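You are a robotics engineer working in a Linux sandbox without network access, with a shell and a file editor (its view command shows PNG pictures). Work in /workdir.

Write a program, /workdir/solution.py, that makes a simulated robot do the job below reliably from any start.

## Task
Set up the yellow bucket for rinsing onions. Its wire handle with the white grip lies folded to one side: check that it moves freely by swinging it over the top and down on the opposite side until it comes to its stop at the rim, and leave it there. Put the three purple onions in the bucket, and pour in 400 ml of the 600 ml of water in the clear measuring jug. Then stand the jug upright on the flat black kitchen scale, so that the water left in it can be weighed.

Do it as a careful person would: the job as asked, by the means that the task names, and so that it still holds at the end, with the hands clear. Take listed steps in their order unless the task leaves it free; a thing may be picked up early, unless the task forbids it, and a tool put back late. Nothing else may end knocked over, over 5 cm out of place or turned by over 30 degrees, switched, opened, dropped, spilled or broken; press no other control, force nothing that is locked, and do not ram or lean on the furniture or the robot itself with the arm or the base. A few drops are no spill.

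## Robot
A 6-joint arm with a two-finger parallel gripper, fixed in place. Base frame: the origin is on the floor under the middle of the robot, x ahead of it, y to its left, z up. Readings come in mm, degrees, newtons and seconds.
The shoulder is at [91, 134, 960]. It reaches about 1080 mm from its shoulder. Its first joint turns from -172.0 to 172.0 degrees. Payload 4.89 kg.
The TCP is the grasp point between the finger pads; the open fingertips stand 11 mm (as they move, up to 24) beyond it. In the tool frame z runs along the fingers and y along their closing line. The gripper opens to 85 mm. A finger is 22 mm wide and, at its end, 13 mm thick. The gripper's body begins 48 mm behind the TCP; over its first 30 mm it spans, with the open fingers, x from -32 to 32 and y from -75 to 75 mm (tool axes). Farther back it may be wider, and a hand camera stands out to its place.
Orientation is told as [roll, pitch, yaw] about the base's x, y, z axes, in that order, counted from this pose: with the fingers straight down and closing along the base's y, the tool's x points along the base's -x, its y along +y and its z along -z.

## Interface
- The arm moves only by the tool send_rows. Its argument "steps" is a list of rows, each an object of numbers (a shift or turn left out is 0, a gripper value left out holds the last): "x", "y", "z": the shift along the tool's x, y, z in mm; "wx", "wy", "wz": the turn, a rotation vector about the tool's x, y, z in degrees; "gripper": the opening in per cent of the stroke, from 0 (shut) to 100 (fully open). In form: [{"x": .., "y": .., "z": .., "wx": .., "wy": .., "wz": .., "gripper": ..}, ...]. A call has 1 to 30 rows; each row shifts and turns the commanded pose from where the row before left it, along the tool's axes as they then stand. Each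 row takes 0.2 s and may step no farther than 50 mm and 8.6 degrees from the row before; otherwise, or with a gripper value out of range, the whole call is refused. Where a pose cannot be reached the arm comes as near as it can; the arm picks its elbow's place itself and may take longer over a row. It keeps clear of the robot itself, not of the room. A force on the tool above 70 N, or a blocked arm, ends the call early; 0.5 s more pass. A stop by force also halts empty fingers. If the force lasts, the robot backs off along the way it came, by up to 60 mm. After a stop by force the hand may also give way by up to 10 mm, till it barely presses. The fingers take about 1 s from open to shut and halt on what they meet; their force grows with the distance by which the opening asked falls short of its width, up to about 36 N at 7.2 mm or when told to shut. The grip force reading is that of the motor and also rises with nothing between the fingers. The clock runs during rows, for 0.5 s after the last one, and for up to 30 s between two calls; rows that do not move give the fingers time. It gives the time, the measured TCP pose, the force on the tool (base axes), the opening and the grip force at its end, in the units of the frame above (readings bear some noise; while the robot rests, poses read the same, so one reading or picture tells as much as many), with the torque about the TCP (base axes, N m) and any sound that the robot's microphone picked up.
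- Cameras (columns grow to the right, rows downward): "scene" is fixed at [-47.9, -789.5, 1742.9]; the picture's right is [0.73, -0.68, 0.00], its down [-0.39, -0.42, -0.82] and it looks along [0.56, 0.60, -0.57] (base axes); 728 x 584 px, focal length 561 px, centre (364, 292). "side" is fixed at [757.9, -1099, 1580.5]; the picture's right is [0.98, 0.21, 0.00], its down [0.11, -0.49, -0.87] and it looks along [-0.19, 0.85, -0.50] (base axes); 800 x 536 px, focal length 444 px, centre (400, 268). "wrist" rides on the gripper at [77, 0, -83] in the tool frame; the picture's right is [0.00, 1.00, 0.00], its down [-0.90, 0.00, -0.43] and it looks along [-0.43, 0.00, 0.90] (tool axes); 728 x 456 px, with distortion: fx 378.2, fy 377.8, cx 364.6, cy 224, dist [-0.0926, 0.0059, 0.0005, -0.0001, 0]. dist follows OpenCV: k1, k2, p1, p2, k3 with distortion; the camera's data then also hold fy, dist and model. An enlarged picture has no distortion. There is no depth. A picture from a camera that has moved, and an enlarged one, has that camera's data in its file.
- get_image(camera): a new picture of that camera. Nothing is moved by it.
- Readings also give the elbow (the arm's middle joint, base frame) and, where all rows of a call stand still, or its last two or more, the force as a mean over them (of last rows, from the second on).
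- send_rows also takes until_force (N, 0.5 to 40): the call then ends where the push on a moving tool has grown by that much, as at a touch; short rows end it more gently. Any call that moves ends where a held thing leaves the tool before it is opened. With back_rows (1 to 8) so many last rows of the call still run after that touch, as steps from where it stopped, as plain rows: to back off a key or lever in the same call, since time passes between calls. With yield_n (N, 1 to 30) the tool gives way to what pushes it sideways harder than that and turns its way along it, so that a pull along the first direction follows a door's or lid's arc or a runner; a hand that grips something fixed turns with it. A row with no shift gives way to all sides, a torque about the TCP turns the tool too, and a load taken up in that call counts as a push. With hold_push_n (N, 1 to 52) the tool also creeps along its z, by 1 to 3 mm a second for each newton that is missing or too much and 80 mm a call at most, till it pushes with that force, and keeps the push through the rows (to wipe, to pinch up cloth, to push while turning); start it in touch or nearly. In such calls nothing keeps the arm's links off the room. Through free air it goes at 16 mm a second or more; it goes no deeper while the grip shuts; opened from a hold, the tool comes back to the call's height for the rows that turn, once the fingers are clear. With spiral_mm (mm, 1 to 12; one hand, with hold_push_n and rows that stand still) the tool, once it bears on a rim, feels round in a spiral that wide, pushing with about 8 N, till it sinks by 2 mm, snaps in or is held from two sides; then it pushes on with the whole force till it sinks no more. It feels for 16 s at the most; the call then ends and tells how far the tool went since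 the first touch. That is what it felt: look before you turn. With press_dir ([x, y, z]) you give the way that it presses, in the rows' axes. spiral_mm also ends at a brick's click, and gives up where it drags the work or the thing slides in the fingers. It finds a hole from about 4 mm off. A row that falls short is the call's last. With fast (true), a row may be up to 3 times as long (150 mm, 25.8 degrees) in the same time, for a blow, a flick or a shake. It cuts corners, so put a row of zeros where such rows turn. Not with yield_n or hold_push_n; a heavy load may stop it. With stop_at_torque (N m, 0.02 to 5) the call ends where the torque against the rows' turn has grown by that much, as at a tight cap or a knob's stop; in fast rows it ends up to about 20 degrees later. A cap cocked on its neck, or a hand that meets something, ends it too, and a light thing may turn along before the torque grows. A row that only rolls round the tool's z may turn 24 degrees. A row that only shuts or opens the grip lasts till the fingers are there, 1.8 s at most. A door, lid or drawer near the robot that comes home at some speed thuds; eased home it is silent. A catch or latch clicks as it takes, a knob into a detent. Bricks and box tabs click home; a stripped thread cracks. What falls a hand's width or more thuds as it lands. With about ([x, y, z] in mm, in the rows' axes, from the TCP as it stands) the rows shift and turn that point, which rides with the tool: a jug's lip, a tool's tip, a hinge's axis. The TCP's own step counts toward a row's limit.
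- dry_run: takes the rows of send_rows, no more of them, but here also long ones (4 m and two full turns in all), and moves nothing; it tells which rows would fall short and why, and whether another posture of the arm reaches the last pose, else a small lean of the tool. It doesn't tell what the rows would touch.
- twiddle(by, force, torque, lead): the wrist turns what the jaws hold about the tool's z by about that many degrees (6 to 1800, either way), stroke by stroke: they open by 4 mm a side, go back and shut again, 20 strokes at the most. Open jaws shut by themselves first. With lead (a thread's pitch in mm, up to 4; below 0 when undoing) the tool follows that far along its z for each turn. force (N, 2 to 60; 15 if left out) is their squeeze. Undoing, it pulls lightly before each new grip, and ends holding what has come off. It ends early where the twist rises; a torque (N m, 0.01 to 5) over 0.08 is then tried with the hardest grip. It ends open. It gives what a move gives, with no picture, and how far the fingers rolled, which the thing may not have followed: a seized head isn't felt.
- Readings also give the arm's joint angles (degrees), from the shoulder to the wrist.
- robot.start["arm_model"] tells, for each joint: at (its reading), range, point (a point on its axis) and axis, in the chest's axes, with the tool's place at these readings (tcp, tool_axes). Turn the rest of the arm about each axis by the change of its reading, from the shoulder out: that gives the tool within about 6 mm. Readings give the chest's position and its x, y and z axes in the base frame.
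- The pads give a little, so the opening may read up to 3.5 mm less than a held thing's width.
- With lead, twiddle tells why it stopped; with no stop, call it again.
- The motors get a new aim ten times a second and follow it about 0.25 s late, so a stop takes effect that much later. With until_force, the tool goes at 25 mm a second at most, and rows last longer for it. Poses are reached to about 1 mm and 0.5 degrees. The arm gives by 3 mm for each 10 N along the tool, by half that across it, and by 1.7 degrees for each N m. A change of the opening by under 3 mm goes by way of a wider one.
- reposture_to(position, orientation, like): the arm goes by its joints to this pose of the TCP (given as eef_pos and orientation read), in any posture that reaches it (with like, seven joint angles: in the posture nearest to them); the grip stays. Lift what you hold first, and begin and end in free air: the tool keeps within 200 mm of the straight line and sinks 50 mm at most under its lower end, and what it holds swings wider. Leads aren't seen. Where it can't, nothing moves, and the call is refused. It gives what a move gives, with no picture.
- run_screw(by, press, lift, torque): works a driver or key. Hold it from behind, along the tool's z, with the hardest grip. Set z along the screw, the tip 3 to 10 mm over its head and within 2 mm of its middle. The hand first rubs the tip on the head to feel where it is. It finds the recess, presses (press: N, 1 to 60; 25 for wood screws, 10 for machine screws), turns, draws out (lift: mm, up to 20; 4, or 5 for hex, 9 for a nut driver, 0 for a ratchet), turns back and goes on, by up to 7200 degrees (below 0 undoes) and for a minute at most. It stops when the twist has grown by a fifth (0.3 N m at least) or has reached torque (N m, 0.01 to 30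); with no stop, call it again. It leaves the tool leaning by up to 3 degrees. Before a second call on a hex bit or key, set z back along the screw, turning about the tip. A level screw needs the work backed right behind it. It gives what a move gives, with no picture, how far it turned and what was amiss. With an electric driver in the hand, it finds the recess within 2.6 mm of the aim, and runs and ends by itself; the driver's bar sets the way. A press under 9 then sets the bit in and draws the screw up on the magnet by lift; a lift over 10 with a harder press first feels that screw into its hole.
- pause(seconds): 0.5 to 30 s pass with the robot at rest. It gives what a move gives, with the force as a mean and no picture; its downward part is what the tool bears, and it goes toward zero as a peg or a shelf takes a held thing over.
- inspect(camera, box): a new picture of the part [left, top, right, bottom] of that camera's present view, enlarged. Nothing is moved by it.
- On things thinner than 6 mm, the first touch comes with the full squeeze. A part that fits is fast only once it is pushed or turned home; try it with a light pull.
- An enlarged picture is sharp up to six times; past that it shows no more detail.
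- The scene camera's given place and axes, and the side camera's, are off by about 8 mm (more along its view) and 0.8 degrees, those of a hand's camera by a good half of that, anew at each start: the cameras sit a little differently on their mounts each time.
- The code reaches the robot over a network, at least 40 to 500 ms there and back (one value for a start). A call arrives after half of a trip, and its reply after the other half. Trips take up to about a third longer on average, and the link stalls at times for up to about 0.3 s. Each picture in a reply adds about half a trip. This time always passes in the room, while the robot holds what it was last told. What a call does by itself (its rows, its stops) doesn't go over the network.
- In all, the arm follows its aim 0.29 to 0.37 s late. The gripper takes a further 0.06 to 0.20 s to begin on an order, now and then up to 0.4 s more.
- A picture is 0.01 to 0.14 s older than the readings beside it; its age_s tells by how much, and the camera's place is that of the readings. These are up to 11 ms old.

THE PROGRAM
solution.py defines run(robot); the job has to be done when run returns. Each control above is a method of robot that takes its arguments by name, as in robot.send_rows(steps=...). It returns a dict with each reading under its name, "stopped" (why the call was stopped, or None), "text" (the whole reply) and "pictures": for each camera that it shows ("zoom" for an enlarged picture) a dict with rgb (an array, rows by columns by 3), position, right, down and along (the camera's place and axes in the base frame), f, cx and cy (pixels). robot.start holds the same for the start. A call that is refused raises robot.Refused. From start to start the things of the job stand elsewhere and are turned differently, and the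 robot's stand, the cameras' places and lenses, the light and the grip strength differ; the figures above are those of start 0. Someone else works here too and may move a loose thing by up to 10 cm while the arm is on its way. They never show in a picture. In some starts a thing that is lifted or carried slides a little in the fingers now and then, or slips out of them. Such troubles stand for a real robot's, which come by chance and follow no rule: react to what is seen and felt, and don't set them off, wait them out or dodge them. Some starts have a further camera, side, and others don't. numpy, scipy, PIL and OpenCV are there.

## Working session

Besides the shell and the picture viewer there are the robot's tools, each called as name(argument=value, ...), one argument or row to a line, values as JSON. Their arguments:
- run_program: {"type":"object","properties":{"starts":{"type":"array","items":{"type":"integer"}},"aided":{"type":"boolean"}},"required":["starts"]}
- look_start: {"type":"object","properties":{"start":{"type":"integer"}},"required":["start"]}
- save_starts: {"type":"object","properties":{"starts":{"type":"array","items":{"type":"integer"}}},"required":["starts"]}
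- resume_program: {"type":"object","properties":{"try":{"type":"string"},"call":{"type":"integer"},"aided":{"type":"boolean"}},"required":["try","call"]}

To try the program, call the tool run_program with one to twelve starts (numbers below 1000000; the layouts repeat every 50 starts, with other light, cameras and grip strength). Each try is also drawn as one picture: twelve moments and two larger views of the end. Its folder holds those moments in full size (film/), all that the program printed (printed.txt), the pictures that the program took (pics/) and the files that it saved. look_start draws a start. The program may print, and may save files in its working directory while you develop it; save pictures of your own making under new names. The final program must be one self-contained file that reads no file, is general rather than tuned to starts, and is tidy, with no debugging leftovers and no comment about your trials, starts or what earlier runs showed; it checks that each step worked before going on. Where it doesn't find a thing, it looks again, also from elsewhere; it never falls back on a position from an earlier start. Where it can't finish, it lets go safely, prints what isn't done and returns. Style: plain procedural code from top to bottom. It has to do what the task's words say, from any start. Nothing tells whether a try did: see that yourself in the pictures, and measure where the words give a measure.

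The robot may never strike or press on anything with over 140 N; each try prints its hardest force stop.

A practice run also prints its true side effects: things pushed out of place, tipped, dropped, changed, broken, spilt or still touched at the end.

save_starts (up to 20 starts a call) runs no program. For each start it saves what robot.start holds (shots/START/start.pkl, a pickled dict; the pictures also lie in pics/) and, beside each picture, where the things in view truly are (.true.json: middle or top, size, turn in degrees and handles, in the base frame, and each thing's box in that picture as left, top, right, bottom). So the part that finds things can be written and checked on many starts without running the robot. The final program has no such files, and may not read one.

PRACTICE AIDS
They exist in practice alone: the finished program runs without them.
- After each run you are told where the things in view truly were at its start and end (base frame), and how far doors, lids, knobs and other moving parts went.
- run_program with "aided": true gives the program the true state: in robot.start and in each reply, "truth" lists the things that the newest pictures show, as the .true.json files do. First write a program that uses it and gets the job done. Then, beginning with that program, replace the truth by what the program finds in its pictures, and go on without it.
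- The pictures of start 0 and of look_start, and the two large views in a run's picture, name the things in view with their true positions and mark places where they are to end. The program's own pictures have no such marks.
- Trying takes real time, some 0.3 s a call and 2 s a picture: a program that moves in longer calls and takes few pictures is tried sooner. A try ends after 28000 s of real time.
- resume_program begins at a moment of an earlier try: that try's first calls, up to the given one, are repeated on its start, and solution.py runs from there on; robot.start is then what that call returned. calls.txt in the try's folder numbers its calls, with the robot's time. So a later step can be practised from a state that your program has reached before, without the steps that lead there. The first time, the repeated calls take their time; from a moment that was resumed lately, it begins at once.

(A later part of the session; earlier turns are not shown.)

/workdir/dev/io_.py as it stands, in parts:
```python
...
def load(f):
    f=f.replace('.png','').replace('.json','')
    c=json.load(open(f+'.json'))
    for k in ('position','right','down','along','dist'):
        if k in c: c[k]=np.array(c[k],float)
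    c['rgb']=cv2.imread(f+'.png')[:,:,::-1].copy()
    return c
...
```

```bash
cd /workdir; cat src/50_steps.py src/60_steps.py; cat dev/logwrap.py dev/mkexp.py dev/e3.py dev/n.sh
```

```text
# ---------------------------------------------------------------- the bucket's handle

def handle_pose(bucket, style, angle, reach, opening, lean):
    """The pose and opening that bring the lower finger's tip to a point of SWING.

    The fingers straddle the wire style['spot'] degrees round its bow from the grip, where the
    bucket's spout is not in the way, and the hand may sway along the wire to stay within reach.
    """
    side, hinge = heading(bucket['facing']), heading(bucket['facing'] + 90)
    a, spot, slope = np.radians([angle, style['spot'], angle - lean])
    outwards = np.cos(spot) * (np.sin(a) * side + np.cos(a) * UP) + np.sin(spot) * hinge
    falling = np.cos(a) * side - np.sin(a) * UP
    along = np.sin(slope) * falling - np.cos(slope) * outwards
    closing = style['roll'] * (np.cos(slope) * falling + np.sin(slope) * outwards)
    axes = np.stack([np.cross(closing, along), closing, along], 1) @ about_y(style['sway'])
    tip = [-11.0 * np.sign(style['sway']), style['roll'] * opening / 2 * np.clip(angle / 12, -1, 1),
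           24.0 - 13.0 * (opening / OPEN) ** 3]
    return bucket['foot'] + HINGE_HEIGHT * UP + reach * outwards - axes @ tip, axes, opening


def swing_pose(bucket, style, station):
    """The pose at a row of SWING, or between two, with the leans that the arm can reach."""
    columns = (*SWING.T[:3], style['leans'])
    return handle_pose(bucket, style, *(np.interp(station, range(len(SWING)), c) for c in columns))


def reachable_leans(bucket, style):
    """For each row of SWING, the nearest lean that the arm can reach; None if one has none."""
    leans = []
    for station, (angle, reach, opening, wish) in enumerate(SWING):
        leeway = 16 if UNDER <= station <= LIFTED else 44
        for change in sorted(range(-leeway, leeway + 1, 4), key=abs):
            if inverse(*handle_pose(bucket, style, angle, reach + 4, opening, wish + change)[:2]) is not None:
                leans.append(wish + change)
                break
        else:
            return None
    return np.array(leans)


def plan_swing(s):
    """Where to take the wire and how to hold the hand.

    A finger that leans too little, or is too near the hinge, pushes the light bucket away.
    """
    bucket, styles = s['bucket'], []
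    for spot, side, roll, sway in itertools.product((30, 38, 46, 54), (1, -1), (1, -1), range(-48, 49, 12)):
        style = {'spot': side * spot, 'roll': roll, 'sway': sway, 'leans': None}
        style['leans'] = reachable_leans(bucket, style)
        if style['leans'] is not None:
            miss = np.abs(style['leans'] - SWING[:, 3])
            styles.append((spot ** 3 / 3500 + miss[UNDER:OVER].mean() + miss.mean() + 0.15 * abs(sway), style))
    for _, style in sorted(styles, key=lambda entry: entry[0]):
        poses = [swing_pose(bucket, style, station) for station in np.arange(0, CLEAR + 0.1, 0.5)]
        path = joint_path(poses)
        if path is not None and min(clearance(s, q, pose[2], pads=False) for q, pose in zip(path, poses)) > 3:
            return style
    raise Unfinished("the bucket's handle is out of reach")


def swing_along(s, style, first, last, step, **options):
    """Go from one row of SWING to another. False if cut short."""
    def pose_at(share):
        return swing_pose(s['bucket'], style, first + share * (last - first))
    return (move(s, *pose_at(0)[:2], step=step, **options)
            and follow(s, paced(pose_at, step, 4.0), **options))


def carry_handle_over(s):
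    """Lift the wire on a finger, carry it over the top and lower it to its stop. False if cut short."""
    style = plan_swing(s)
    if not (travel(s, *swing_pose(s['bucket'], style, 0)[:2]) and bucket_in_place(s, look(s), 6)
            and swing_along(s, style, 0, BESIDE, 10, until_force=4) and bucket_in_place(s, look(s), 6)):
        return False
    if not (swing_along(s, style, BESIDE, UNDER, 4) and swing_along(s, style, UNDER, LIFTED, 5)
            and swing_along(s, style, LIFTED, OVER, 8) and bucket_in_place(s, look(s), 25)):
        set_fingers(s, OPEN)
        return False
    leans = reachable_leans(s['bucket'], style)
    if leans is not None:
        style['leans'][OVER + 1:] = leans[OVER + 1:]
    if swing_along(s, style, OVER, DOWN, 6, until_force=4):
        return swing_along(s, style, DOWN, CLEAR, 8)
    position = measured_pose(s)[0]
    move(s, position + 18 * heading(bearing(position - s['bucket']['foot'])), step=6)
    return False


def swing_handle(s):
    """Swing the handle from the side where it lies to the other, and see that it lies there."""
    bucket, folded, measured = s['bucket'], None, s['bucket']['spout'] is not None
    for _ in range(6):
        if not measured:
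            find_bucket(s, with_spout=True)
        lies = find_grip(s, 0 if folded is None else 180 - folded)
        folded = lies if folded is None else folded
        if lies is not None and lies != folded:
            return
        if lies is None and (measured or folded is None):
            measured = False
            continue
        bucket['facing'] = bucket['spout'] + folded
        measured = carry_handle_over(s)
    raise Unfinished("the handle is not seen to lie on the opposite side")


# ---------------------------------------------------------------- the onions

def plan_onion_grasp(s, onion, blocked):
    """The hand's axes that leave most room around an onion, unlike those that were blocked."""
    roll, best = measured_joints(s)[5], None
    for lean, facing in itertools.product((0, 12, -12, 24, -24, 36), range(-180, 180, 15)):
        axes = hand_axes(facing, lean)
        path = joint_path([(onion - back * axes[:, 2], axes) for back in (0, 40, 85, 130)])
        if path is None:
            continue
        gap = min(clearance(s, q, ignore=onion) for q in path)
        score = min(gap, 15) + 0.3 * min(gap, 40) - 0.3 * abs(lean) - abs(path[0, 5] - roll) / 50
        score -= 20 * sum(abs(axes[:, 1] @ other[:, 1]) > 0.85 for other in blocked)
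        if best is None or score > best[0]:
            best = (score, axes)
    if best is None:
        raise Unfinished('an onion is out of reach')
    return best[1]


def holds_onion(s):
    return 40 < finger_gap(s) < 78


def take_onion(s, blocked):
    """Close in on the first onion, looking again at each stage, and lift it. False if that failed."""
    onion = s['onions'][0]
    axes = plan_onion_grasp(s, onion, blocked)
    if not travel(s, onion - 130 * axes[:, 2], axes):
        return False
    for back in (55, 3, None):
        if not onion_in_place(s):
            return False
        onion = s['onions'][0]
        if back and not move(s, onion - back * axes[:, 2], step=20, until_force=5):
            blocked.append(axes)
            return False
    s['taken_at'] = measured_pose(s)
    set_fingers(s, 0)
    if not holds_onion(s):
        blocked.append(axes)
        return False
    s['held'], s['onions'] = np.array([[0, 0, 3, ONION_RADIUS + 3]]), s['onions'][1:]
    return move(s, onion - 130 * axes[:, 2], step=20) and holds_onion(s)


def plan_release(s):
    """The lowest pose in the bucket to let an onion go."""
    foot, roll, best = s['bucket']['foot'], measured_joints(s)[5], None
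    for lean, facing, shift in itertools.product((0, 10, -10), range(-180, 180, 20), (15, 35)):
        axes, lowest = hand_axes(facing, lean), None
        for height in (320, 260, 200, *range(150, 50, -15)):
            place = foot + shift * heading(facing) + height * UP
            q = inverse(place, axes)
            if q is None or clearance(s, q) < 12:
                break
            lowest = (height + abs(q[5] - roll) / 20 + 0.3 * abs(lean), place, axes)
        if lowest and (best is None or lowest[0] < best[0]):
            best = lowest
    if best is None or best[1][2] > foot[2] + 200:
        raise Unfinished('the hand cannot reach down into the bucket')
    return best[1:]


def lay_onion_in_bucket(s):
    """Carry the held onion down into the bucket and let it go. False if it slipped on the way."""
    for attempt in range(4):
        if attempt:
            find_bucket(s)
        place, axes = plan_release(s)
        above = np.append(place[:2], s['bench'] + 320)
        if travel(s, above, axes) and bucket_in_place(s, look(s), 8):
            move(s, place, step=20, until_force=3)
            if measured_pose(s)[0][2] < place[2] + 45:
                set_fingers(s, OPEN)
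                s['held'] = None
                move(s, above)
                return True
        set_fingers(s, 0)
        if not holds_onion(s):
            return False
    raise Unfinished('the hand does not get into the bucket')


def load_onions(s):
    """Put the onions in the bucket one by one, and count them there."""
    laid, blocked = 0, []
    for _ in range(12):
        if laid >= ONIONS or not s['onions']:
            count = count_onions_in_bucket(s)
            if count >= ONIONS:
                return
            if not find_onions(s):
                if laid >= ONIONS:
                    return
                raise Unfinished(f'only {count} onions are in the bucket, and no more are to be seen')
            laid = count
        if take_onion(s, blocked) and lay_onion_in_bucket(s):
            laid, blocked = laid + 1, []
        else:
            s['held'] = None
            set_fingers(s, OPEN)
            rise(s, 200)
    raise Unfinished('an onion could not be taken')


import pickle, traceback, time as _time, inspect as _inspect
_run = run
_notes = []
_W = [None]
def _fmt(v):
    if isinstance(v, np.ndarray): return str(np.round(v, 1).tolist()) if v.size < 7 else 'arr'
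    if isinstance(v, (float, np.floating)): return '%.1f' % v
    if isinstance(v, (list, tuple)): return '[' + ','.join(_fmt(x) for x in v[:6]) + ']'
    if isinstance(v, dict): return 'view' if 'rgb' in v else '{' + ','.join(f'{k}:{_fmt(x)}' for k, x in v.items() if k != 'leans') + '}'
    return 'fn' if callable(v) else str(v)
def _trace(name):
    f = globals()[name]
    def g(*a, **k):
        t = _time.process_time(); r = f(*a, **k); w = _W[0]
        _notes.append(f"{len(w.log)-1:4d} t={w.log[-1][2].get('t', 0):6.1f} {name} -> {_fmt(r)}  ({_time.process_time()-t:.1f}s)")
        if name == 'survey': pickle.dump({k: a[0][k] for k in ('wood', 'mount', 'bench')}, open('cal.pkl', 'wb'))
        return r
    globals()[name] = g
for _n in [n for n, f in list(globals().items()) if _inspect.isfunction(f) and (n.startswith(('see_', 'sight_', 'find_', 'take_', 'count_', 'lay_', 'carry_', 'plan_swing', 'plan_hold', 'plan_pour', 'plan_release', 'measure_')) or n in ('survey', 'calibrate', 'fit_bucket', 'bucket_in_place', 'jug_in_place', 'grip_lies_at', 'best_bearing', 'load', 'set_down', 'onion_in_place', 'lower', 'bring_jug_to_bucket'))]: _trace(_n)
class _Log:
    def __init__(self, robot): self._r = robot; self.start = robot.start; self.Refused = robot.Refused; self.log = [('start', {}, {k: v for k, v in robot.start.items() if k != 'pictures'})]
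    def __getattr__(self, name):
        f = getattr(self._r, name)
        def call(**kw):
            t0 = _time.time()
            try: r = f(**kw)
            finally:
                if _time.time() - t0 > 25: _notes.append(f"{len(self.log):4d} SLOW {name} {kw.get('seconds') or len(kw.get('steps', []))} {_time.time() - t0:.0f}s")
            self.log.append((name, kw, {'wall': _time.time() - t0, **{k: v for k, v in r.items() if k != 'pictures'}}))
            if r.get('stopped'): _notes.append(f"{len(self.log)-1:4d} STOP {r['stopped']} at {r.get('eef_pos')} gap {r.get('gripper_width')}")
            return r
        return call
def run(robot):
    w = _W[0] = _Log(robot)
    try: _run(w)
    finally:
        pickle.dump(w.log, open('log.pkl', 'wb')); open('notes.txt', 'w').write('\n'.join(_notes) + '\n')
"""usage: mkexp.py RUN_START call body.py : builds solution.py for a resume with the state of that run"""
import sys,re,pickle,numpy as np
sys.path.insert(0,'/workdir/dev'); import io_,glob
d=io_.rd(sys.argv[1]); call=int(sys.argv[2]); c=io_.cal(d)
N=[l for l in open(d+'/notes.txt') if int(l.split()[0])<=call+1]
def last(name):
    for l in N[::-1]:
        m=re.search(name+r' -> \[*(\[[-0-9., ]+\])',l)
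        if m: return m.group(1)
fac=[l for l in N if 'best_bearing' in l]; fac=fac[-1].split('->')[1].split()[0] if fac else 'None'
st=f'''
def state(robot):
    A=np.array
    return {{'robot':robot,'reading':robot.start,'mount':A({c['mount'].tolist()}),'bench':{c['bench']},'wood':A({c['wood'].tolist()}),
      'bucket':{{'foot':A({last('fit_bucket')}),'spout':None}},'jug':{{'foot':A({last('see_jug')}),'facing':{fac}}},'pan':A({last('see_scale')}),'onions':[],'clutter':None,'held':None}}
'''
src=''.join(open(f).read() for f in sorted(glob.glob('/workdir/src/*.py')))
open('/workdir/solution.py','w').write(src+st+open(sys.argv[3]).read()+open('/workdir/dev/logwrap.py').read())
print(st)
def run(robot):
    s=state(robot); s['hold']={'lean':0,'roll':90,'hover':120}; s['held']=jug_balls(s['hold']); s['jug']=None
    print(pour(s))
grep -vE "fit_bucket|see_onions|see_clutter" /workdir/runs/$(printf %03d ${1%_*})_start${1#*_}/notes.txt | sed 's/t= *[0-9.]* //; s/  (.*s)$//; s/: the force on the tool changed.*tool got//' | cut -c1-${2:-140}
```

```bash
cd /workdir; cat src/40_things.py; ls runs | tail -30
```

```text
# ---------------------------------------------------------------- seeing the bucket

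def yellow_mask(s, view):
    rgb = cv2.GaussianBlur(view['rgb'].astype(np.float32), (0, 0), 0.8)
    red, yellow = tints(rgb, s['wood'])
    strong = rgb[..., 1] - rgb[..., 2] * s['wood'][1] / s['wood'][2] > 22
    return cv2.morphologyEx(((yellow > 0.26) & (red < 0.4) & strong).astype(np.uint8), cv2.MORPH_OPEN, np.ones((3, 3)))


def outline_rays(s, views):
    """Origins and directions of the rays along the outlines of large yellow patches."""
    origins, directions = [np.zeros((0, 3))], [np.zeros((0, 3))]
    for view in views:
        for contour in cv2.findContours(yellow_mask(s, view), cv2.RETR_EXTERNAL, cv2.CHAIN_APPROX_NONE)[0]:
            pixels = contour[::3, 0].astype(float)
            pixels = pixels[in_picture(view, pixels)]
            if cv2.contourArea(contour) > 5000:
                directions.append(rays(view, pixels))
                origins.append(np.tile(view['place'], (len(pixels), 1)))
    return np.vstack(origins), np.vstack(directions)


def outline_misses(s, outline, middle, spout=None):
    """By how much each ray passes outside a bucket that stands at a place."""
    origins, directions = outline
    heights, radii = BUCKET_OUTLINE.T
    lengths = (s['bench'] + heights[:, None] - origins[:, 2]) / np.minimum(directions[:, 2], -1e-3)
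    x, y = (origins[:, i] + lengths * directions[:, i] - middle[i] for i in (0, 1))
    misses = np.hypot(x, y) - radii[:, None]
    if spout is not None:
        aside = wrapped(np.degrees(np.arctan2(y[-1], x[-1])) - spout)
        misses[-1] -= SPOUT_JUT * np.exp(-(aside / SPOUT_SPREAD) ** 2)
    return misses.min(axis=0) * np.abs(directions[:, 2])


def agreement(misses, spread=1.5):
    return np.sum(np.exp(-0.5 * (misses / spread) ** 2))


def fit_bucket(s, outline, near, spout=None):
    """The foot of the bucket that fits the outline, looked for near a place; or None.

    Rays well inside the bucket's shape do not count against it: they edge what is in front of it.
    """
    middle = near[:2]
    for spread in (8, 4, 2):
        middle = least_squares(lambda m: outline_misses(s, outline, m, spout), middle,
                               loss='arctan', f_scale=spread, x_scale=0.01).x
    misses = outline_misses(s, outline, middle, spout)
    return np.append(middle, s['bench']) if agreement(misses) > max(40, 0.45 * np.sum(misses > -4)) else None


def see_bucket(s, views):
    """The bucket's foot and the bearing of its spout; None for what the views do not show."""
    outline = outline_rays(s, views)
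    if len(outline[0]) < 80:
        return None, None
    sparse = tuple(part[::len(part) // 80] for part in outline)
    places = level_grid(BENCH_MIDDLE, BENCH_HALF, 18.0, 0).reshape(-1, 3)
    misses = [outline_misses(s, sparse, place) for place in places]
    foot = fit_bucket(s, outline, places[np.argmax([agreement(m, 9) - 0.5 * np.sum(m > 18) for m in misses])])
    if foot is None:
        return None, None
    spout = max(range(0, 360, 3), key=lambda angle: agreement(outline_misses(s, outline, foot, angle)))
    if agreement(outline_misses(s, outline, foot, spout)) < agreement(outline_misses(s, outline, foot)) + 8:
        return foot, None
    *middle, spout = least_squares(lambda v: outline_misses(s, outline, v[:2], v[2]), [*foot[:2], spout],
                                   loss='arctan', f_scale=2).x
    return np.append(middle, s['bench']), spout


def grip_middle(bucket, facing):
    return bucket['foot'] + GRIP_PLACE[0] * heading(facing) + GRIP_PLACE[1] * UP


def see_grip(s, view, facing):
    """Whether the white grip lies at the rim, on the side of the bucket with a given bearing."""
    middle, hinge = grip_middle(s['bucket'], facing), heading(facing + 90)
    across = unit(np.cross(hinge, view['place'] - middle))
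    across *= np.sign(across @ (heading(facing) - UP))
    along, out = np.meshgrid(np.arange(-36, 37, 3.0), np.arange(-8, 26, 1.0))
    points = middle + along[..., None] * hinge + out[..., None] * across
    rgb = sample(view['rgb'], project(view, points))
    red, yellow = tints(rgb, s['wood'])
    white = (np.abs(red + 0.06) < 0.08) & (yellow < -0.05) & (yellow > -0.3) & (rgb[..., 1] > 0.5 * s['wood'][1])
    shares = white.mean(axis=1)
    return max(shares[row - 3:row].min() - shares[row + 6:row + 10].mean() for row in range(10, 23)) > 0.45


def see_bare_wall(s, view, facing):
    """Whether a view from outside shows only the bucket's yellow wall where the grip would lie."""
    middle = grip_middle(s['bucket'], facing)
    points = middle + 3 * heading(facing) + np.arange(-30, 31, 3)[None, :, None] * heading(facing + 90)
    outside = unit(view['place'] - middle) @ heading(facing) > 0.15
    return outside and sample(yellow_mask(s, view), project(view, points)).mean() > 0.8


def see_free_mouth(s, view):
    """Whether a view from above shows no wire or grip across the bucket's mouth."""
    points = level_grid(s['bucket']['foot'], (BUCKET_RIM, BUCKET_RIM), 1.0, s['bench'] + BUCKET_HEIGHT)
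    mouth = in_sight(view, points) & (np.linalg.norm((points - s['bucket']['foot'])[..., :2], axis=2) < BUCKET_RIM - 20)
    rgb = sample(view['rgb'], project(view, points))
    pale = (tints(rgb, s['wood'])[1] < 0.15) & (rgb[..., 1] > 0.4 * s['wood'][1])
    return mouth.mean() > 0.3 and pale[mouth].mean() < 0.005


# ---------------------------------------------------------------- seeing the onions

def onion_discs(s, view, points, in_bucket=False):
    """The points of a flat grid at which the view shows the middle of an onion.

    Onions are reddish discs of the right size, and much of each is purple, save in the bucket's yellow light.
    """
    red, yellow = tints(cv2.GaussianBlur(view['rgb'], (0, 0), 1.0), s['wood'])
    if in_bucket:
        reddish = purple = (red > 0.2) & (yellow < 0.1 + 0.4 * red)
    else:
        reddish, purple = (red > 0.17) & (yellow < -0.04), yellow < -0.17 - 0.12 * red
    pixels, step = project(view, points), np.linalg.norm(points[0, 1] - points[0, 0])
    mask, purple = (sample(part.astype(np.uint8), pixels) for part in (reddish, purple))
    mask = cv2.morphologyEx(mask, cv2.MORPH_CLOSE, np.ones((5, 5)))
    for contour in cv2.findContours(mask, cv2.RETR_CCOMP, cv2.CHAIN_APPROX_SIMPLE)[0]:
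        if cv2.contourArea(contour) * step ** 2 < 600:
            cv2.drawContours(mask, [contour], 0, 1, cv2.FILLED)
    depth, onions = cv2.distanceTransform(mask, cv2.DIST_L2, 5) * step, []
    while depth.max() > 0.65 * ONION_RADIUS:
        radius, peak = depth.max(), points[np.unravel_index(depth.argmax(), depth.shape)]
        away = np.linalg.norm(points - peak, axis=2)
        if radius < 1.3 * ONION_RADIUS and purple[away < radius].mean() > 0.3:
            onions.append(points[(away < radius + 4) & (depth > radius / 2)].mean(axis=0))
        depth[away < 1.5 * radius] = 0
    return onions


def see_onions(s, view):
    return onion_discs(s, view, level_grid(BENCH_MIDDLE, BENCH_HALF, 1.5, s['bench'] + ONION_RADIUS))


def see_onions_in_bucket(s, view):
    floor = level_grid(s['bucket']['foot'], (BUCKET_RIM, BUCKET_RIM), 1.5, s['bench'] + ONION_RADIUS + 4)
    return onion_discs(s, view, floor, in_bucket=True)


def see_onion_at(s, view, place):
    """The middle of the onion that lies near a place, measured across the line of sight; or None."""
    sight = unit(place - view['place'])
    right, offsets = unit(np.cross(view['axes'][:, 1], sight)), np.arange(-70, 70, 1.0)
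    points = place + offsets[None, :, None] * right + offsets[:, None, None] * np.cross(sight, right)
    near = [onion for onion in onion_discs(s, view, points) if np.linalg.norm(onion - place) < 15]
    return np.append(near[0][:2], place[2]) if near else None


# ---------------------------------------------------------------- seeing the jug

def on_rings(values, radius, width, step):
    """For each point of a grid, the mean of the values on a circle around it."""
    count = np.ceil((radius + width) / step)
    away = np.hypot(*np.mgrid[-count:count + 1, -count:count + 1]) * step
    kernel = np.clip((width / 2 - np.abs(away - radius)) / step + 0.5, 0, 1)
    return cv2.filter2D(values.astype(np.float32), -1, kernel / kernel.sum(), borderType=cv2.BORDER_CONSTANT)


def dark_lines(view, points, step):
    """How much each point of a level grid looks like part of a fine dark line."""
    shade = np.log(sample(view['rgb'], project(view, points)).sum(axis=2, dtype=np.float32) + 10)
    return in_sight(view, points) * np.clip(cv2.GaussianBlur(shade, (0, 0), 3 / step) - shade, -0.06, 0.06)


def see_jug(s, views, middle=BENCH_MIDDLE, half=BENCH_HALF, least=0.034, step=1.5):
    """The foot of the full jug, or None.

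    It is known by the dark ring in its bottom, and by the dark edge and the greyness of its water.
    """
    floor = level_grid(middle, half, step, s['bench'])
    ring, water = floor + JUG_RING_HEIGHT * UP, floor + JUG_WATER_HEIGHT * UP
    ring_lines, water_lines = (sum(dark_lines(view, points, step) for view in views) for points in (ring, water))
    grey, seen = 0, 0
    for view in views:
        shown = in_sight(view, water)
        grey += shown * np.clip(-sum(tints(sample(view['rgb'], project(view, water)), s['wood'])), -0.05, 0.25)
        seen += shown
    marks = (on_rings(ring_lines, JUG_RING, 1.6, step), on_rings(water_lines, JUG_WATER - 1.5, 1.6, step),
             on_rings(grey, JUG_WATER - 3, 4, step) - on_rings(grey, JUG_WATER + 4, 4, step))
    scores = np.cbrt(np.prod(np.maximum(marks, 0), axis=0)) / np.sqrt(np.maximum(on_rings(seen, JUG_WATER, 4, step), 0.3))
    return floor[np.unravel_index(scores.argmax(), scores.shape)] if scores.max() > least else None


def handle_scores(s, view, foot):
    """For each whole bearing, how much the view looks as if the jug's handle stuck out there.

    The clear plastic shows as a bar that is greyer than wood, and lighter than dark things.
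    """
    rgb = cv2.GaussianBlur(view['rgb'].astype(np.float32), (0, 0), 1.5)
    outs, tangents = (np.array([heading(angle + turn) for angle in range(360)]) for turn in (0, 90))
    line = foot + np.arange(66, 99, 2)[:, None, None] * outs + (JUG_HEIGHT - 14) * UP
    strips = np.array([sample(rgb, project(view, line + aside * tangents)) for aside in (-16, -6, 0, 6, 16)])
    shown = in_sight(view, line - 16 * tangents) & in_sight(view, line + 16 * tangents)
    greyness, lightness = -sum(tints(strips, s['wood'])), np.log(strips[..., 1] + 4)
    dark = np.all(strips[[0, 4], ..., 1] < 0.55 * s['wood'][1], axis=0)
    marks = np.where(dark, lightness / 2.5, greyness)
    contrast = np.minimum(marks[1:3].mean(axis=0) - marks[0], marks[2:4].mean(axis=0) - marks[4])
    return np.mean(shown * np.clip(contrast, -0.02, 0.06), axis=0)


def best_bearing(scores):
    """The bearing at which the scores peak, or None if no peak stands out."""
    aside = wrapped(np.arange(360) - scores.argmax())
    if scores.max() < max(0.015, 2 * scores[np.abs(aside) > 20].max()):
        return None
    weights = np.maximum(scores - scores.max() / 2, 0) * (np.abs(aside) < 12)
    return float(wrapped(scores.argmax() + np.average(aside, weights=weights)))


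# ---------------------------------------------------------------- seeing the scale

def oblong_kernel(half, angle, step):
    offsets = np.arange(-np.ceil(160 / step), np.ceil(160 / step) + 1) * step
    x, y = np.meshgrid(offsets, offsets)
    along, across = (np.abs(x * way[0] + y * way[1]) for way in (heading(angle), heading(angle + 90)))
    return np.clip(np.minimum(half[0] - along, half[1] - across) / step + 0.5, 0, 1).astype(np.float32)


def wood_and_darkest(s, views, points):
    """At which points some view shows wood, and how dark against wood the darkest view shows them."""
    wood, darkest = np.zeros(points.shape[:2], np.float32), np.full(points.shape[:2], np.inf)
    for view in views:
        rgb, shown = sample(cv2.blur(view['rgb'], (3, 3)), project(view, points)), in_sight(view, points)
        wood = np.maximum(wood, shown & (sum(tints(rgb, s['wood'])) > -0.08) & (rgb[..., 0] > 0.5 * s['wood'][0]))
        darkest = np.where(shown, np.minimum(darkest, rgb.max(axis=2) / s['wood'].max()), darkest)
    return wood, darkest


def see_scale(s, views, step=4.0):
    """The middle of the scale's pan and the way to its display, or None for both.

    The scale is a black oblong with wood around it.
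    """
    points = level_grid(BENCH_MIDDLE, BENCH_HALF + 150, step, s['bench'] + SCALE_HEIGHT)
    wood, darkest = wood_and_darkest(s, views, points)
    black, best = ((darkest < 0.45) & (wood == 0)).astype(np.float32), (0.0, None, None)
    for angle in range(0, 180, 5):
        body = oblong_kernel(SCALE_HALF, angle, step)
        border = oblong_kernel(SCALE_HALF + 14, angle, step) - body
        scores = (cv2.filter2D(black - 3 * wood, -1, body / body.sum(), borderType=cv2.BORDER_CONSTANT)
                  + cv2.filter2D(wood - black, -1, border / border.sum(), borderType=cv2.BORDER_CONSTANT))
        if scores.max() > best[0]:
            best = (scores.max(), points[np.unravel_index(scores.argmax(), scores.shape)], heading(angle))
    score, centre, way = best
    if score < 0.9:
        return None, None
    along, across = (points - centre) @ way, (points - centre) @ np.cross(UP, way)
    lit = np.isfinite(darkest) & (darkest > 0.55) & (np.abs(across) < 30) & (np.abs(np.abs(along) - DISPLAY_OFFSET) < 12)
    way = way if np.sum(np.sign(along[lit])) >= 0 else -way
    return centre - PAN_OFFSET * way, way


def see_scale_in_place(s, view):
    """Whether a view, of a part of the scale at least, shows its edges where they were."""
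    middle, way = s['pan'] + PAN_OFFSET * s['display'], s['display']
    points = level_grid(middle, (170, 170), 2.0, middle[2])
    wood, darkest = wood_and_darkest(s, [view], points)
    outside = np.max(np.abs((points - middle) @ np.stack([way, np.cross(UP, way)], 1)) - SCALE_HALF, axis=2)
    inner, outer = (np.isfinite(darkest) & (outside > least) & (outside < least + 15) for least in (-27, 12))
    return min(inner.sum(), outer.sum()) > 200 and max(wood[inner].mean(), np.mean(darkest[outer] < 0.45)) < 0.06


def see_jug_on_pan(s, view, step=1.5):
    """Whether a view from above shows the jug's water, a bluish disc, upon the scale's pan."""
    points = level_grid(s['pan'], (90, 90), step, s['pan'][2] + JUG_REST_HEIGHT)
    blue = -tints(sample(view['rgb'], project(view, points)), s['wood'])[0]
    scores = on_rings(blue, JUG_REST - 4, 5, step) - on_rings(blue, JUG_REST + 5, 5, step)
    return scores[np.linalg.norm((points - s['pan'])[..., :2], axis=2) < 28].max() > 0.05


# ---------------------------------------------------------------- seeing what else stands there

def see_clutter(s, views, step=12.0):
    """Points that fill what else stands near the onions: the room through which no view shows wood."""
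    floor = level_grid(BENCH_MIDDLE, BENCH_HALF + [40, 150], step, s['bench'])
    points = floor + np.arange(4, 290, step)[:, None, None, None] * UP
    free, seen = np.zeros((2, *points.shape[:3]), int)
    for view in views:
        wood = cv2.erode(is_wood(cv2.blur(view['rgb'], (5, 5)), s['wood']).astype(np.float32), np.ones((3, 3)))
        free += (sample(wood, project(view, points.reshape(-1, floor.shape[1], 3))) > 0.5).reshape(free.shape)
        seen += in_sight(view, points)
    top = cv2.morphologyEx((2 * free[0] > np.maximum(seen[0], 2)).astype(np.uint8), cv2.MORPH_OPEN, np.ones((3, 3)))
    cv2.fillConvexPoly(top, cv2.convexHull(cv2.findNonZero(top)), 1)
    filled = np.logical_and.accumulate((free == 0) & (seen > 0), axis=0) & (cv2.erode(top, np.ones((3, 3))) > 0)

    def away(place):
        return np.linalg.norm((floor - place)[..., :2], axis=2)

    to_onion = np.min([away(onion) for onion in s['onions']], axis=0)
    filled &= (to_onion > ONION_RADIUS + 14) & (to_onion < 250) & (away(s['pan']) > 160)
    filled &= (away(s['bucket']['foot']) > BUCKET_RIM + 50) & (away(s['jug']['foot']) > JUG_BAR + 15)
    return cKDTree(points[filled]) if filled.any() else None
022_start44
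022_start46
023_start17
023_start24
023_start35
023_start44
023_start45
023_start46
023_start48
023_start8
024_start45
025_start45
026_start45
027_start24
027_start35
027_start44
027_start45
028_start51
028_start52
028_start53
028_start54
028_start55
028_start56
028_start57
028_start59
028_start60
028_start61
028_start62
028_start63
029_start52
```

```bash
cd /workdir; ls runs/029_start52 runs/028_start55 runs/027_start35; cat runs/029_start52/notes.txt; echo; sh dev/n.sh 28_55 170; echo; sh dev/n.sh 28_62 200
```

```text
runs/027_start35:
cal.pkl
calls.txt
film.png
log.pkl
notes.txt
printed.txt
solution.py

runs/028_start55:
cal.pkl
calls.txt
film.png
log.pkl
notes.txt
printed.txt
solution.py

runs/029_start52:
calls.txt
film.png
log.pkl
notes.txt
printed.txt
solution.py
   0 t= 284.2 plan_pour -> {aim:[646.3, 211.4, 898.1],pull:[-150.4, -54.7, -0.0],spout:-170,hold:{lean:0,roll:90,hover:120}}  (1.8s)
   1 t= 287.2 carry_jug -> None  (0.0s)
   3 t=   0.0 fit_bucket -> [636.7, 208.8, 898.1]  (0.0s)
   3 t=   0.0 see_bucket -> [[636.6, 208.8, 898.1],337.2]  (0.4s)
   3 t=   0.0 sight_past_jug -> [[636.6, 208.8, 898.1],337.2]  (0.6s)
   4 t= 289.9 carry_jug -> None  (0.0s)
   4 t= 289.9 bring_jug_to_bucket -> {aim:[646.3, 211.4, 898.1],pull:[-150.4, -54.7, -0.0],spout:-170,hold:{lean:0,roll:90,hover:120}}  (2.5s)
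   5 SLOW pause 20 50s
   5 t= 310.4 load -> 762.5  (0.0s)
   6 SLOW send_rows 20 56s
   7 SLOW send_rows 7 85s
   8 SLOW pause 4 28s
   9 t= 326.5 load -> 749.2  (0.0s)
  10 SLOW send_rows 8 83s
  11 SLOW pause 4 296s
  12 SLOW pause 3 129s
  12 t= 336.9 load -> 730.9  (0.1s)
  13 SLOW send_rows 7 109s
  14 SLOW pause 4 536s

  15 calibrate -> True
  15 see_bucket -> [[512.1, 216.2, 899.9],-1.1]
  15 see_scale -> [[563.0, -596.0, 918.9],[-1.0, -0.0, -0.0]]
  15 see_jug -> [590.5, -314.0, 899.9]
  15 survey -> None
  18 bucket_in_place -> True
  18 see_grip -> True
  18 find_grip -> 0
  18 plan_swing -> {spot:-30,roll:1,sway:0}
  22 bucket_in_place -> False
  22 carry_handle_over -> False
  25 see_bucket -> [[511.4, 216.2, 899.9],0.2]
  28 see_bucket -> [[512.5, 215.3, 899.9],-0.5]
  28 see_bucket -> [[512.0, 215.8, 899.9],-0.6]
  28 find_bucket -> None
  31 bucket_in_place -> True
  31 see_grip -> False
  31 see_bare_wall -> True
  34 bucket_in_place -> True
  34 see_grip -> True
  34 find_grip -> 0
  34 plan_swing -> {spot:-30,roll:1,sway:0}
  38 bucket_in_place -> False
  38 carry_handle_over -> False
  41 see_bucket -> [[511.4, 216.1, 899.9],0.0]
  44 see_bucket -> [[512.6, 215.2, 899.9],-0.6]
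  44 see_bucket -> [[512.1, 215.7, 899.9],-0.7]
  44 find_bucket -> None
  47 bucket_in_place -> True
  47 see_grip -> False
  47 see_bare_wall -> True
  50 bucket_in_place -> True
  50 see_grip -> True
  50 find_grip -> 0
  50 plan_swing -> {spot:-30,roll:1,sway:0}
  54 bucket_in_place -> False
  54 carry_handle_over -> False
  57 see_bucket -> [[511.2, 216.1, 899.9],0.2]
  60 see_bucket -> [[512.7, 215.6, 899.9],-0.4]
  60 see_bucket -> [[512.1, 216.0, 899.9],-0.4]
  60 find_bucket -> None
  63 bucket_in_place -> True
  63 see_grip -> False
  63 see_bare_wall -> True
  66 bucket_in_place -> True
  66 see_grip -> True
  66 find_grip -> 0
  66 plan_swing -> {spot:-30,roll:1,sway:0}
  70 bucket_in_place -> False
  70 carry_handle_over -> False
  73 see_bucket -> [[511.4, 216.0, 899.9],0.2]
  76 see_bucket -> [[512.6, 215.6, 899.9],-0.5]
  76 see_bucket -> [[512.1, 215.9, 899.9],-0.5]
  76 find_bucket -> None
  79 bucket_in_place -> True
  79 see_grip -> False
  79 see_bare_wall -> True
  82 bucket_in_place -> True
  82 see_grip -> True
  82 find_grip -> 0
  82 plan_swing -> {spot:-30,roll:1,sway:0}
  86 bucket_in_place -> False
  86 carry_handle_over -> False
  89 see_bucket -> [[511.3, 216.1, 899.9],0.1]
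  92 see_bucket -> [[512.8, 215.3, 899.9],-0.5]
  92 see_bucket -> [[512.1, 215.8, 899.9],-0.6]
  92 find_bucket -> None
  95 bucket_in_place -> True
  95 see_grip -> False
  95 see_bare_wall -> True
  98 bucket_in_place -> True
  98 see_grip -> True
  98 find_grip -> 0
  98 plan_swing -> {spot:-30,roll:1,sway:0}
 102 bucket_in_place -> False
 102 carry_handle_over -> False

  15 calibrate -> True
  15 see_bucket -> [[582.5, 267.1, 899.6],None]
  15 see_scale -> [[563.0, -548.0, 918.6],[-1.0, -0.0, -0.0]]
  15 see_jug -> [544.0, -237.5, 899.6]
  15 survey -> None
  19 see_bucket -> [[581.4, 267.6, 899.6],27.3]
  22 see_bucket -> [[582.5, 266.9, 899.6],28.7]
  22 see_bucket -> [[582.0, 267.3, 899.6],27.8]
  22 find_bucket -> None
  26 bucket_in_place -> True
  26 see_grip -> True
  26 find_grip -> 0
  26 plan_swing -> {spot:30,roll:-1,sway:48}
  30 bucket_in_place -> True
  34 bucket_in_place -> True
  41 carry_handle_over -> False
  45 see_bucket -> [[616.5, 212.9, 899.6],356.0]
  48 see_bucket -> [[618.5, 212.2, 899.6],357.1]
  48 see_bucket -> [[617.5, 212.6, 899.6],356.2]
  48 find_bucket -> None
  51 bucket_in_place -> True
  51 see_grip -> False
  51 see_bare_wall -> True
  54 bucket_in_place -> True
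  54 see_grip -> False
  54 see_bare_wall -> False
  57 see_free_mouth -> False
  57 find_grip -> None
  57 plan_swing -> {spot:-30,roll:1,sway:24}
  60 bucket_in_place -> True
  64 bucket_in_place -> True
  72 bucket_in_place -> True
  76 carry_handle_over -> True
  79 bucket_in_place -> True
  79 see_grip -> True
  79 find_grip -> 180
  82 see_onion_at -> [488.1, -57.6, 929.6]
  82 onion_in_place -> True
  85 see_onion_at -> [487.4, -56.5, 929.6]
  85 onion_in_place -> True
  88 see_onion_at -> [486.7, -54.9, 929.6]
  88 onion_in_place -> True
  90 take_onion -> True
  90 plan_release -> [[629.5, 210.9, 974.6],arr]
  93 bucket_in_place -> True
  96 lay_onion_in_bucket -> True
  99 see_onion_at -> [766.7, -261.7, 929.6]
  99 onion_in_place -> True
 102 see_onion_at -> [765.2, -262.5, 929.6]
 102 onion_in_place -> True
 105 see_onion_at -> [764.2, -263.1, 929.6]
 105 onion_in_place -> True
 107 take_onion -> True
 107 plan_release -> [[624.7, 228.9, 974.6],arr]
 110 bucket_in_place -> True
 111 STOP stopped in row 14 at [626.0, 227.6, 992.7] gap 58.9
 113 lay_onion_in_bucket -> True
 116 see_onion_at -> [802.9, -148.5, 929.6]
 116 onion_in_place -> True
 119 see_onion_at -> [802.8, -149.5, 929.6]
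 119 onion_in_place -> True
 122 see_onion_at -> [801.9, -151.2, 929.6]
 122 onion_in_place -> True
 124 take_onion -> True
 124 plan_release -> [[624.4, 230.0, 974.6],arr]
 127 bucket_in_place -> True
 128 STOP stopped in row 14 at [623.8, 230.0, 991.3] gap 59.2
 130 lay_onion_in_bucket -> True
 133 see_bucket -> [[616.7, 215.3, 899.6],357.9]
 136 see_bucket -> [[617.8, 215.9, 899.6],None]
 136 count_onions_in_bucket -> 2
 167 find_onions -> True
 168 STOP stopped in row 16: the force on the tool passed its limit at 70 N (the readings are from after the stop); the commanded pose is now the measured one at [667.0, 193.7, 1121.3] gap 85.0
 168 take_onion -> False
 170 STOP stopped in row 5: the force on the tool passed its limit at 93 N (the readings are from after the stop); the commanded pose is now the measured one at [672.5, 244.2, 1115.8] gap 85.1
 170 take_onion -> False
 172 STOP stopped in row 4: the force on the tool passed its limit at 70 N (the readings are from after the stop); the commanded pose is now the measured one at [672.6, 246.9, 1116.1] gap 85.1
 172 take_onion -> False
 174 STOP stopped in row 4: the force on the tool passed its limit at 97 N (the readings are from after the stop); the commanded pose is now the measured one at [673.7, 249.6, 1115.9] gap 85.1
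 174 take_onion -> False
 176 STOP stopped in row 4: the force on the tool passed its limit at 98 N (the readings are from after the stop); the commanded pose is now the measured one at [673.2, 250.4, 1115.7] gap 85.1
 176 take_onion -> False
 178 STOP stopped in row 4: the force on the tool passed its limit at 96 N (the readings are from after the stop); the commanded pose is now the measured one at [673.0, 250.7, 1115.4] gap 85.1
 178 take_onion -> False
 180 STOP stopped in row 4: the force on the tool passed its limit at 99 N (the readings are from after the stop); the commanded pose is now the measured one at [672.8, 251.9, 1115.6] gap 85.1
 180 take_onion -> False
 182 STOP stopped in row 4: the force on the tool passed its limit at 95 N (the readings are from after the stop); the commanded pose is now the measured one at [673.5, 251.6, 1115.4] gap 85.1
 182 take_onion -> False
 184 STOP stopped in row 4: the force on the tool passed its limit at 94 N (the readings are from after the stop); the commanded pose is now the measured one at [672.8, 252.0, 1115.0] gap 85.1
 184 take_onion -> False
```

View /workdir/runs/028_start55/film.png

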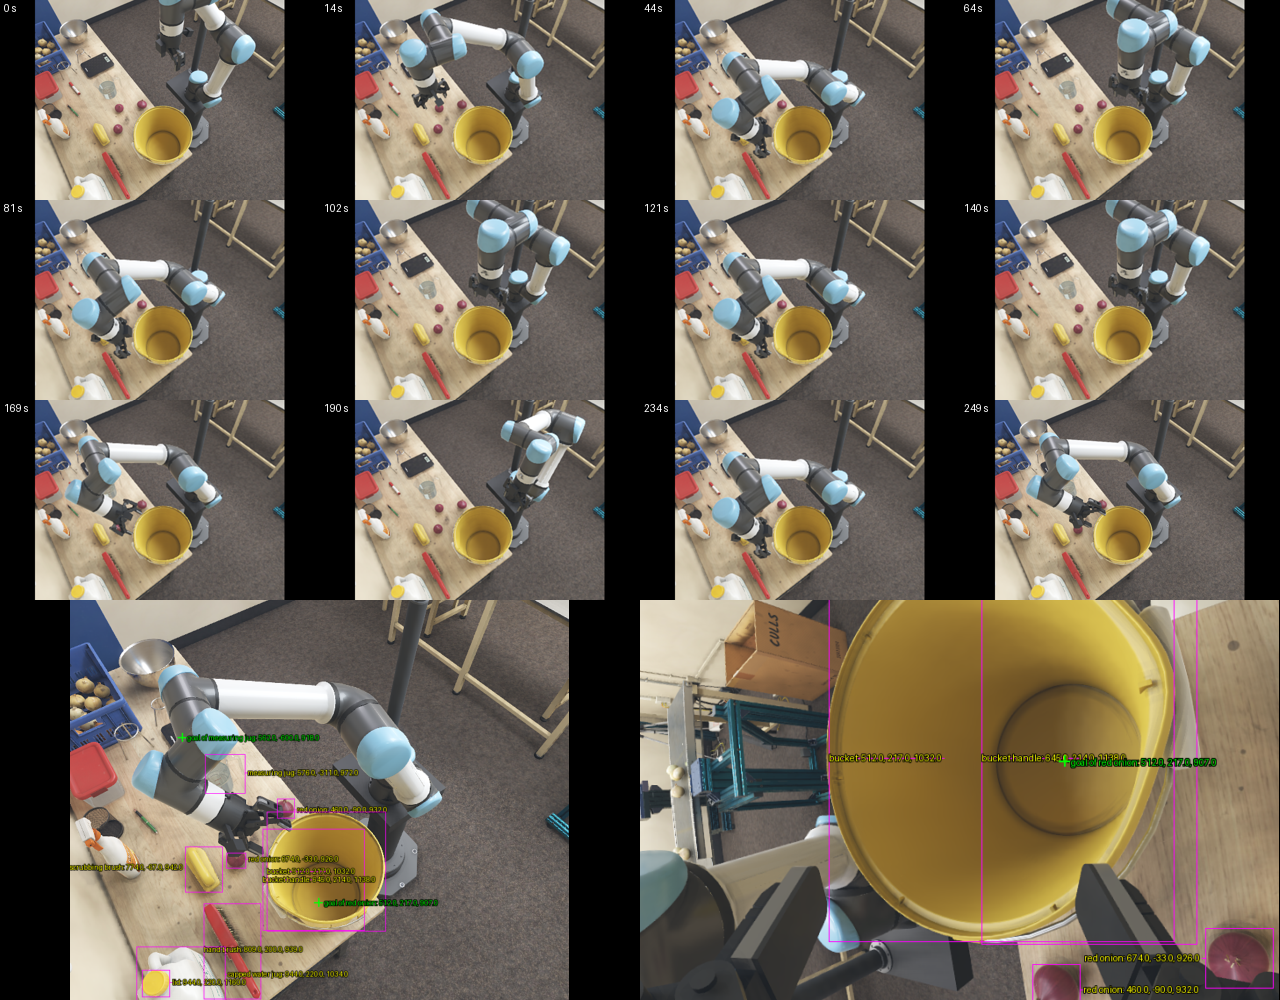

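```bash
cd /workdir; grep -E "fit_bucket" runs/028_start55/notes.txt | head -12; grep -E "see_onions|find_onions" runs/028_start62/notes.txt | tail -30; cat runs/028_start62/printed.txt; python3 - <<'E'
import pickle
L=pickle.load(open('runs/028_start62/log.pkl','rb'))
for i in range(34,43): print(i,L[i][0],len(L[i][1].get('steps',[])),L[i][2].get('eef_pos'),L[i][2].get('stopped'),L[i][2].get('text','')[:300].replace('\n',' | '))
E
```

```text
  15 t=   0.0 fit_bucket -> [512.3, 216.2, 899.9]  (0.0s)
  18 t=   0.0 fit_bucket -> [512.6, 216.2, 899.9]  (0.0s)
  22 t=   0.0 fit_bucket -> [504.4, 214.0, 899.9]  (0.1s)
  25 t=   0.0 fit_bucket -> [511.2, 216.2, 899.9]  (0.0s)
  28 t=   0.0 fit_bucket -> [512.7, 215.2, 899.9]  (0.0s)
  28 t=   0.0 fit_bucket -> [512.0, 215.8, 899.9]  (0.0s)
  31 t=   0.0 fit_bucket -> [511.6, 216.8, 899.9]  (0.0s)
  34 t=   0.0 fit_bucket -> [512.5, 216.2, 899.9]  (0.0s)
  38 t=   0.0 fit_bucket -> [504.4, 213.9, 899.9]  (0.1s)
  41 t=   0.0 fit_bucket -> [511.3, 216.1, 899.9]  (0.0s)
  44 t=   0.0 fit_bucket -> [512.8, 215.1, 899.9]  (0.0s)
  44 t=   0.0 fit_bucket -> [512.1, 215.7, 899.9]  (0.0s)
  15 t=   0.0 see_onions -> [[488.7, -59.4, 929.6],[801.1, -149.4, 929.6],[765.4, -263.4, 929.6]]  (0.3s)
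  15 t=   0.0 see_onions -> [[488.3, -59.6, 929.6],[764.9, -260.9, 929.6],[800.2, -148.0, 929.6]]  (0.3s)
  15 t=   0.0 see_onions -> [[489.7, -58.3, 929.6],[766.9, -257.7, 929.6],[802.4, -145.1, 929.6]]  (0.3s)
  15 t=   0.0 see_onions -> [[768.0, -260.1, 929.6],[802.9, -147.2, 929.6]]  (0.2s)
  15 t=   0.0 see_onions -> [[765.4, -262.0, 929.6],[800.6, -148.4, 929.6]]  (0.2s)
 133 t=   0.0 see_onions_in_bucket -> [[631.1, 254.1, 933.6]]  (0.0s)
 136 t=   0.0 see_onions_in_bucket -> [[629.7, 246.5, 933.6],[628.7, 201.3, 933.6]]  (0.0s)
 151 t=   0.0 see_onions -> []  (0.3s)
 151 t=   0.0 see_onions -> []  (0.2s)
 151 t=   0.0 see_onions -> []  (0.2s)
 151 t=   0.0 see_onions -> []  (0.2s)
 151 t=   0.0 see_onions -> []  (0.1s)
 167 t=   0.0 see_onions -> []  (0.3s)
 167 t=   0.0 see_onions -> []  (0.3s)
 167 t=   0.0 see_onions -> []  (0.3s)
 167 t=   0.0 see_onions -> [[639.9, 266.9, 929.6]]  (0.2s)
 167 t=   0.0 see_onions -> []  (0.1s)
 167 t=   0.0 find_onions -> True  (3.8s)
Not done: put the onions in the bucket, pour the water, stand the jug on the scale. Why: an onion could not be taken.
34 get_image 0 None None taken
35 send_rows 3 [654.8, 379.6, 1152.9] None t: 90.5 | eef_pos: [654.8, 379.6, 1152.9] | orientation: [48.6, 27.9, -178.8] | wrist_force: [-0.4, -1.2, -0.7] | wrist_torque: [0.0, -0.02, 0.04] | gripper_width: 85.3 | gripper_force: 0.0 | joint angles: [37.2, 38.3, 0.0, 47.1, 67.4, 142.0, -122.4] | elbow: [265.7, 163.7, 1296.7] | joints allow a turn about the too
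36 send_rows 8 [644.4, 363.7, 1156.8] None t: 92.9 | eef_pos: [644.4, 363.7, 1156.8] | orientation: [48.9, 27.5, -178.6] | wrist_force: [-0.6, 0.6, -0.9] | wrist_torque: [-0.01, 0.0, 0.0] | gripper_width: 85.3 | gripper_force: 0.0 | joint angles: [36.7, 35.1, 0.0, 51.8, 69.1, 142.3, -123.2] | elbow: [251.3, 151.6, 1305.5] | joints allow a turn about the tool'
37 send_rows 1 [644.8, 364.1, 1157.0] None t: 93.9 | eef_pos: [644.8, 364.1, 1157.0] | orientation: [49.0, 28.0, -178.6] | wrist_force: [-0.4, -0.3, -0.5] | wrist_torque: [0.05, 0.01, 0.01] | gripper_width: 85.3 | gripper_force: 0.0 | joint angles: [36.7, 35.1, 0.0, 52.0, 69.5, 142.5, -123.0] | elbow: [251.3, 151.6, 1305.5] | joints allow a turn about the too
38 send_rows 23 [620.8, 369.9, 1248.7] None t: 99.3 | eef_pos: [620.8, 369.9, 1248.7] | orientation: [71.3, 41.6, -169.2] | wrist_force: [0.2, 0.8, -1.1] | wrist_torque: [0.04, 0.01, 0.02] | gripper_width: 85.3 | gripper_force: 0.1 | joint angles: [41.1, 45.4, 0.0, 25.9, 20.5, 157.7, -83.9] | elbow: [284.8, 201.1, 1258.1] | joints allow a turn about the tool's
39 send_rows 2 [620.8, 369.8, 1248.6] None t: 100.4 | eef_pos: [620.8, 369.8, 1248.6] | orientation: [71.3, 41.5, -169.2] | wrist_force: [0.6, -0.3, -0.6] | wrist_torque: [-0.03, -0.02, -0.01] | gripper_width: 85.3 | gripper_force: 0.0 | joint angles: [41.1, 45.4, 0.0, 25.9, 20.4, 157.7, -83.9] | elbow: [282.2, 204.9, 1256.7] | joints allow a turn about the t
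40 send_rows 23 [620.8, 369.8, 1248.6] None t: 101.4 | eef_pos: [620.8, 369.8, 1248.6] | orientation: [71.3, 41.5, -169.2] | wrist_force: [-0.4, 1.3, -0.3] | wrist_torque: [-0.03, 0.01, 0.01] | gripper_width: 85.3 | gripper_force: 0.3 | joint angles: [41.1, 45.4, 0.0, 25.9, 20.4, 157.7, -83.9] | elbow: [282.2, 204.9, 1256.7] | out of reach, approached as far a
41 send_rows 1 [620.8, 369.8, 1248.6] None t: 102.4 | eef_pos: [620.8, 369.8, 1248.6] | orientation: [71.3, 41.5, -169.2] | wrist_force: [0.5, 0.0, -0.2] | mean force: [0.12, 0.66, -0.39] | wrist_torque: [0.03, -0.01, 0.02] | gripper_width: 85.3 | gripper_force: 0.3 | joint angles: [41.1, 45.4, 0.0, 25.9, 20.4, 157.7, -83.9] | elbow: [282.2, 204.9, 1256.7] | jo
42 send_rows 2 [620.8, 369.8, 1248.6] None t: 103.3 | eef_pos: [620.8, 369.8, 1248.6] | orientation: [71.3, 41.5, -169.2] | wrist_force: [0.5, -0.2, -1.1] | wrist_torque: [0.02, 0.0, -0.03] | gripper_width: 85.3 | gripper_force: 0.2 | joint angles: [41.1, 45.4, 0.0, 25.9, 20.4, 157.7, -83.9] | elbow: [282.2, 204.9, 1256.7] | out of reach, approached as far as
```

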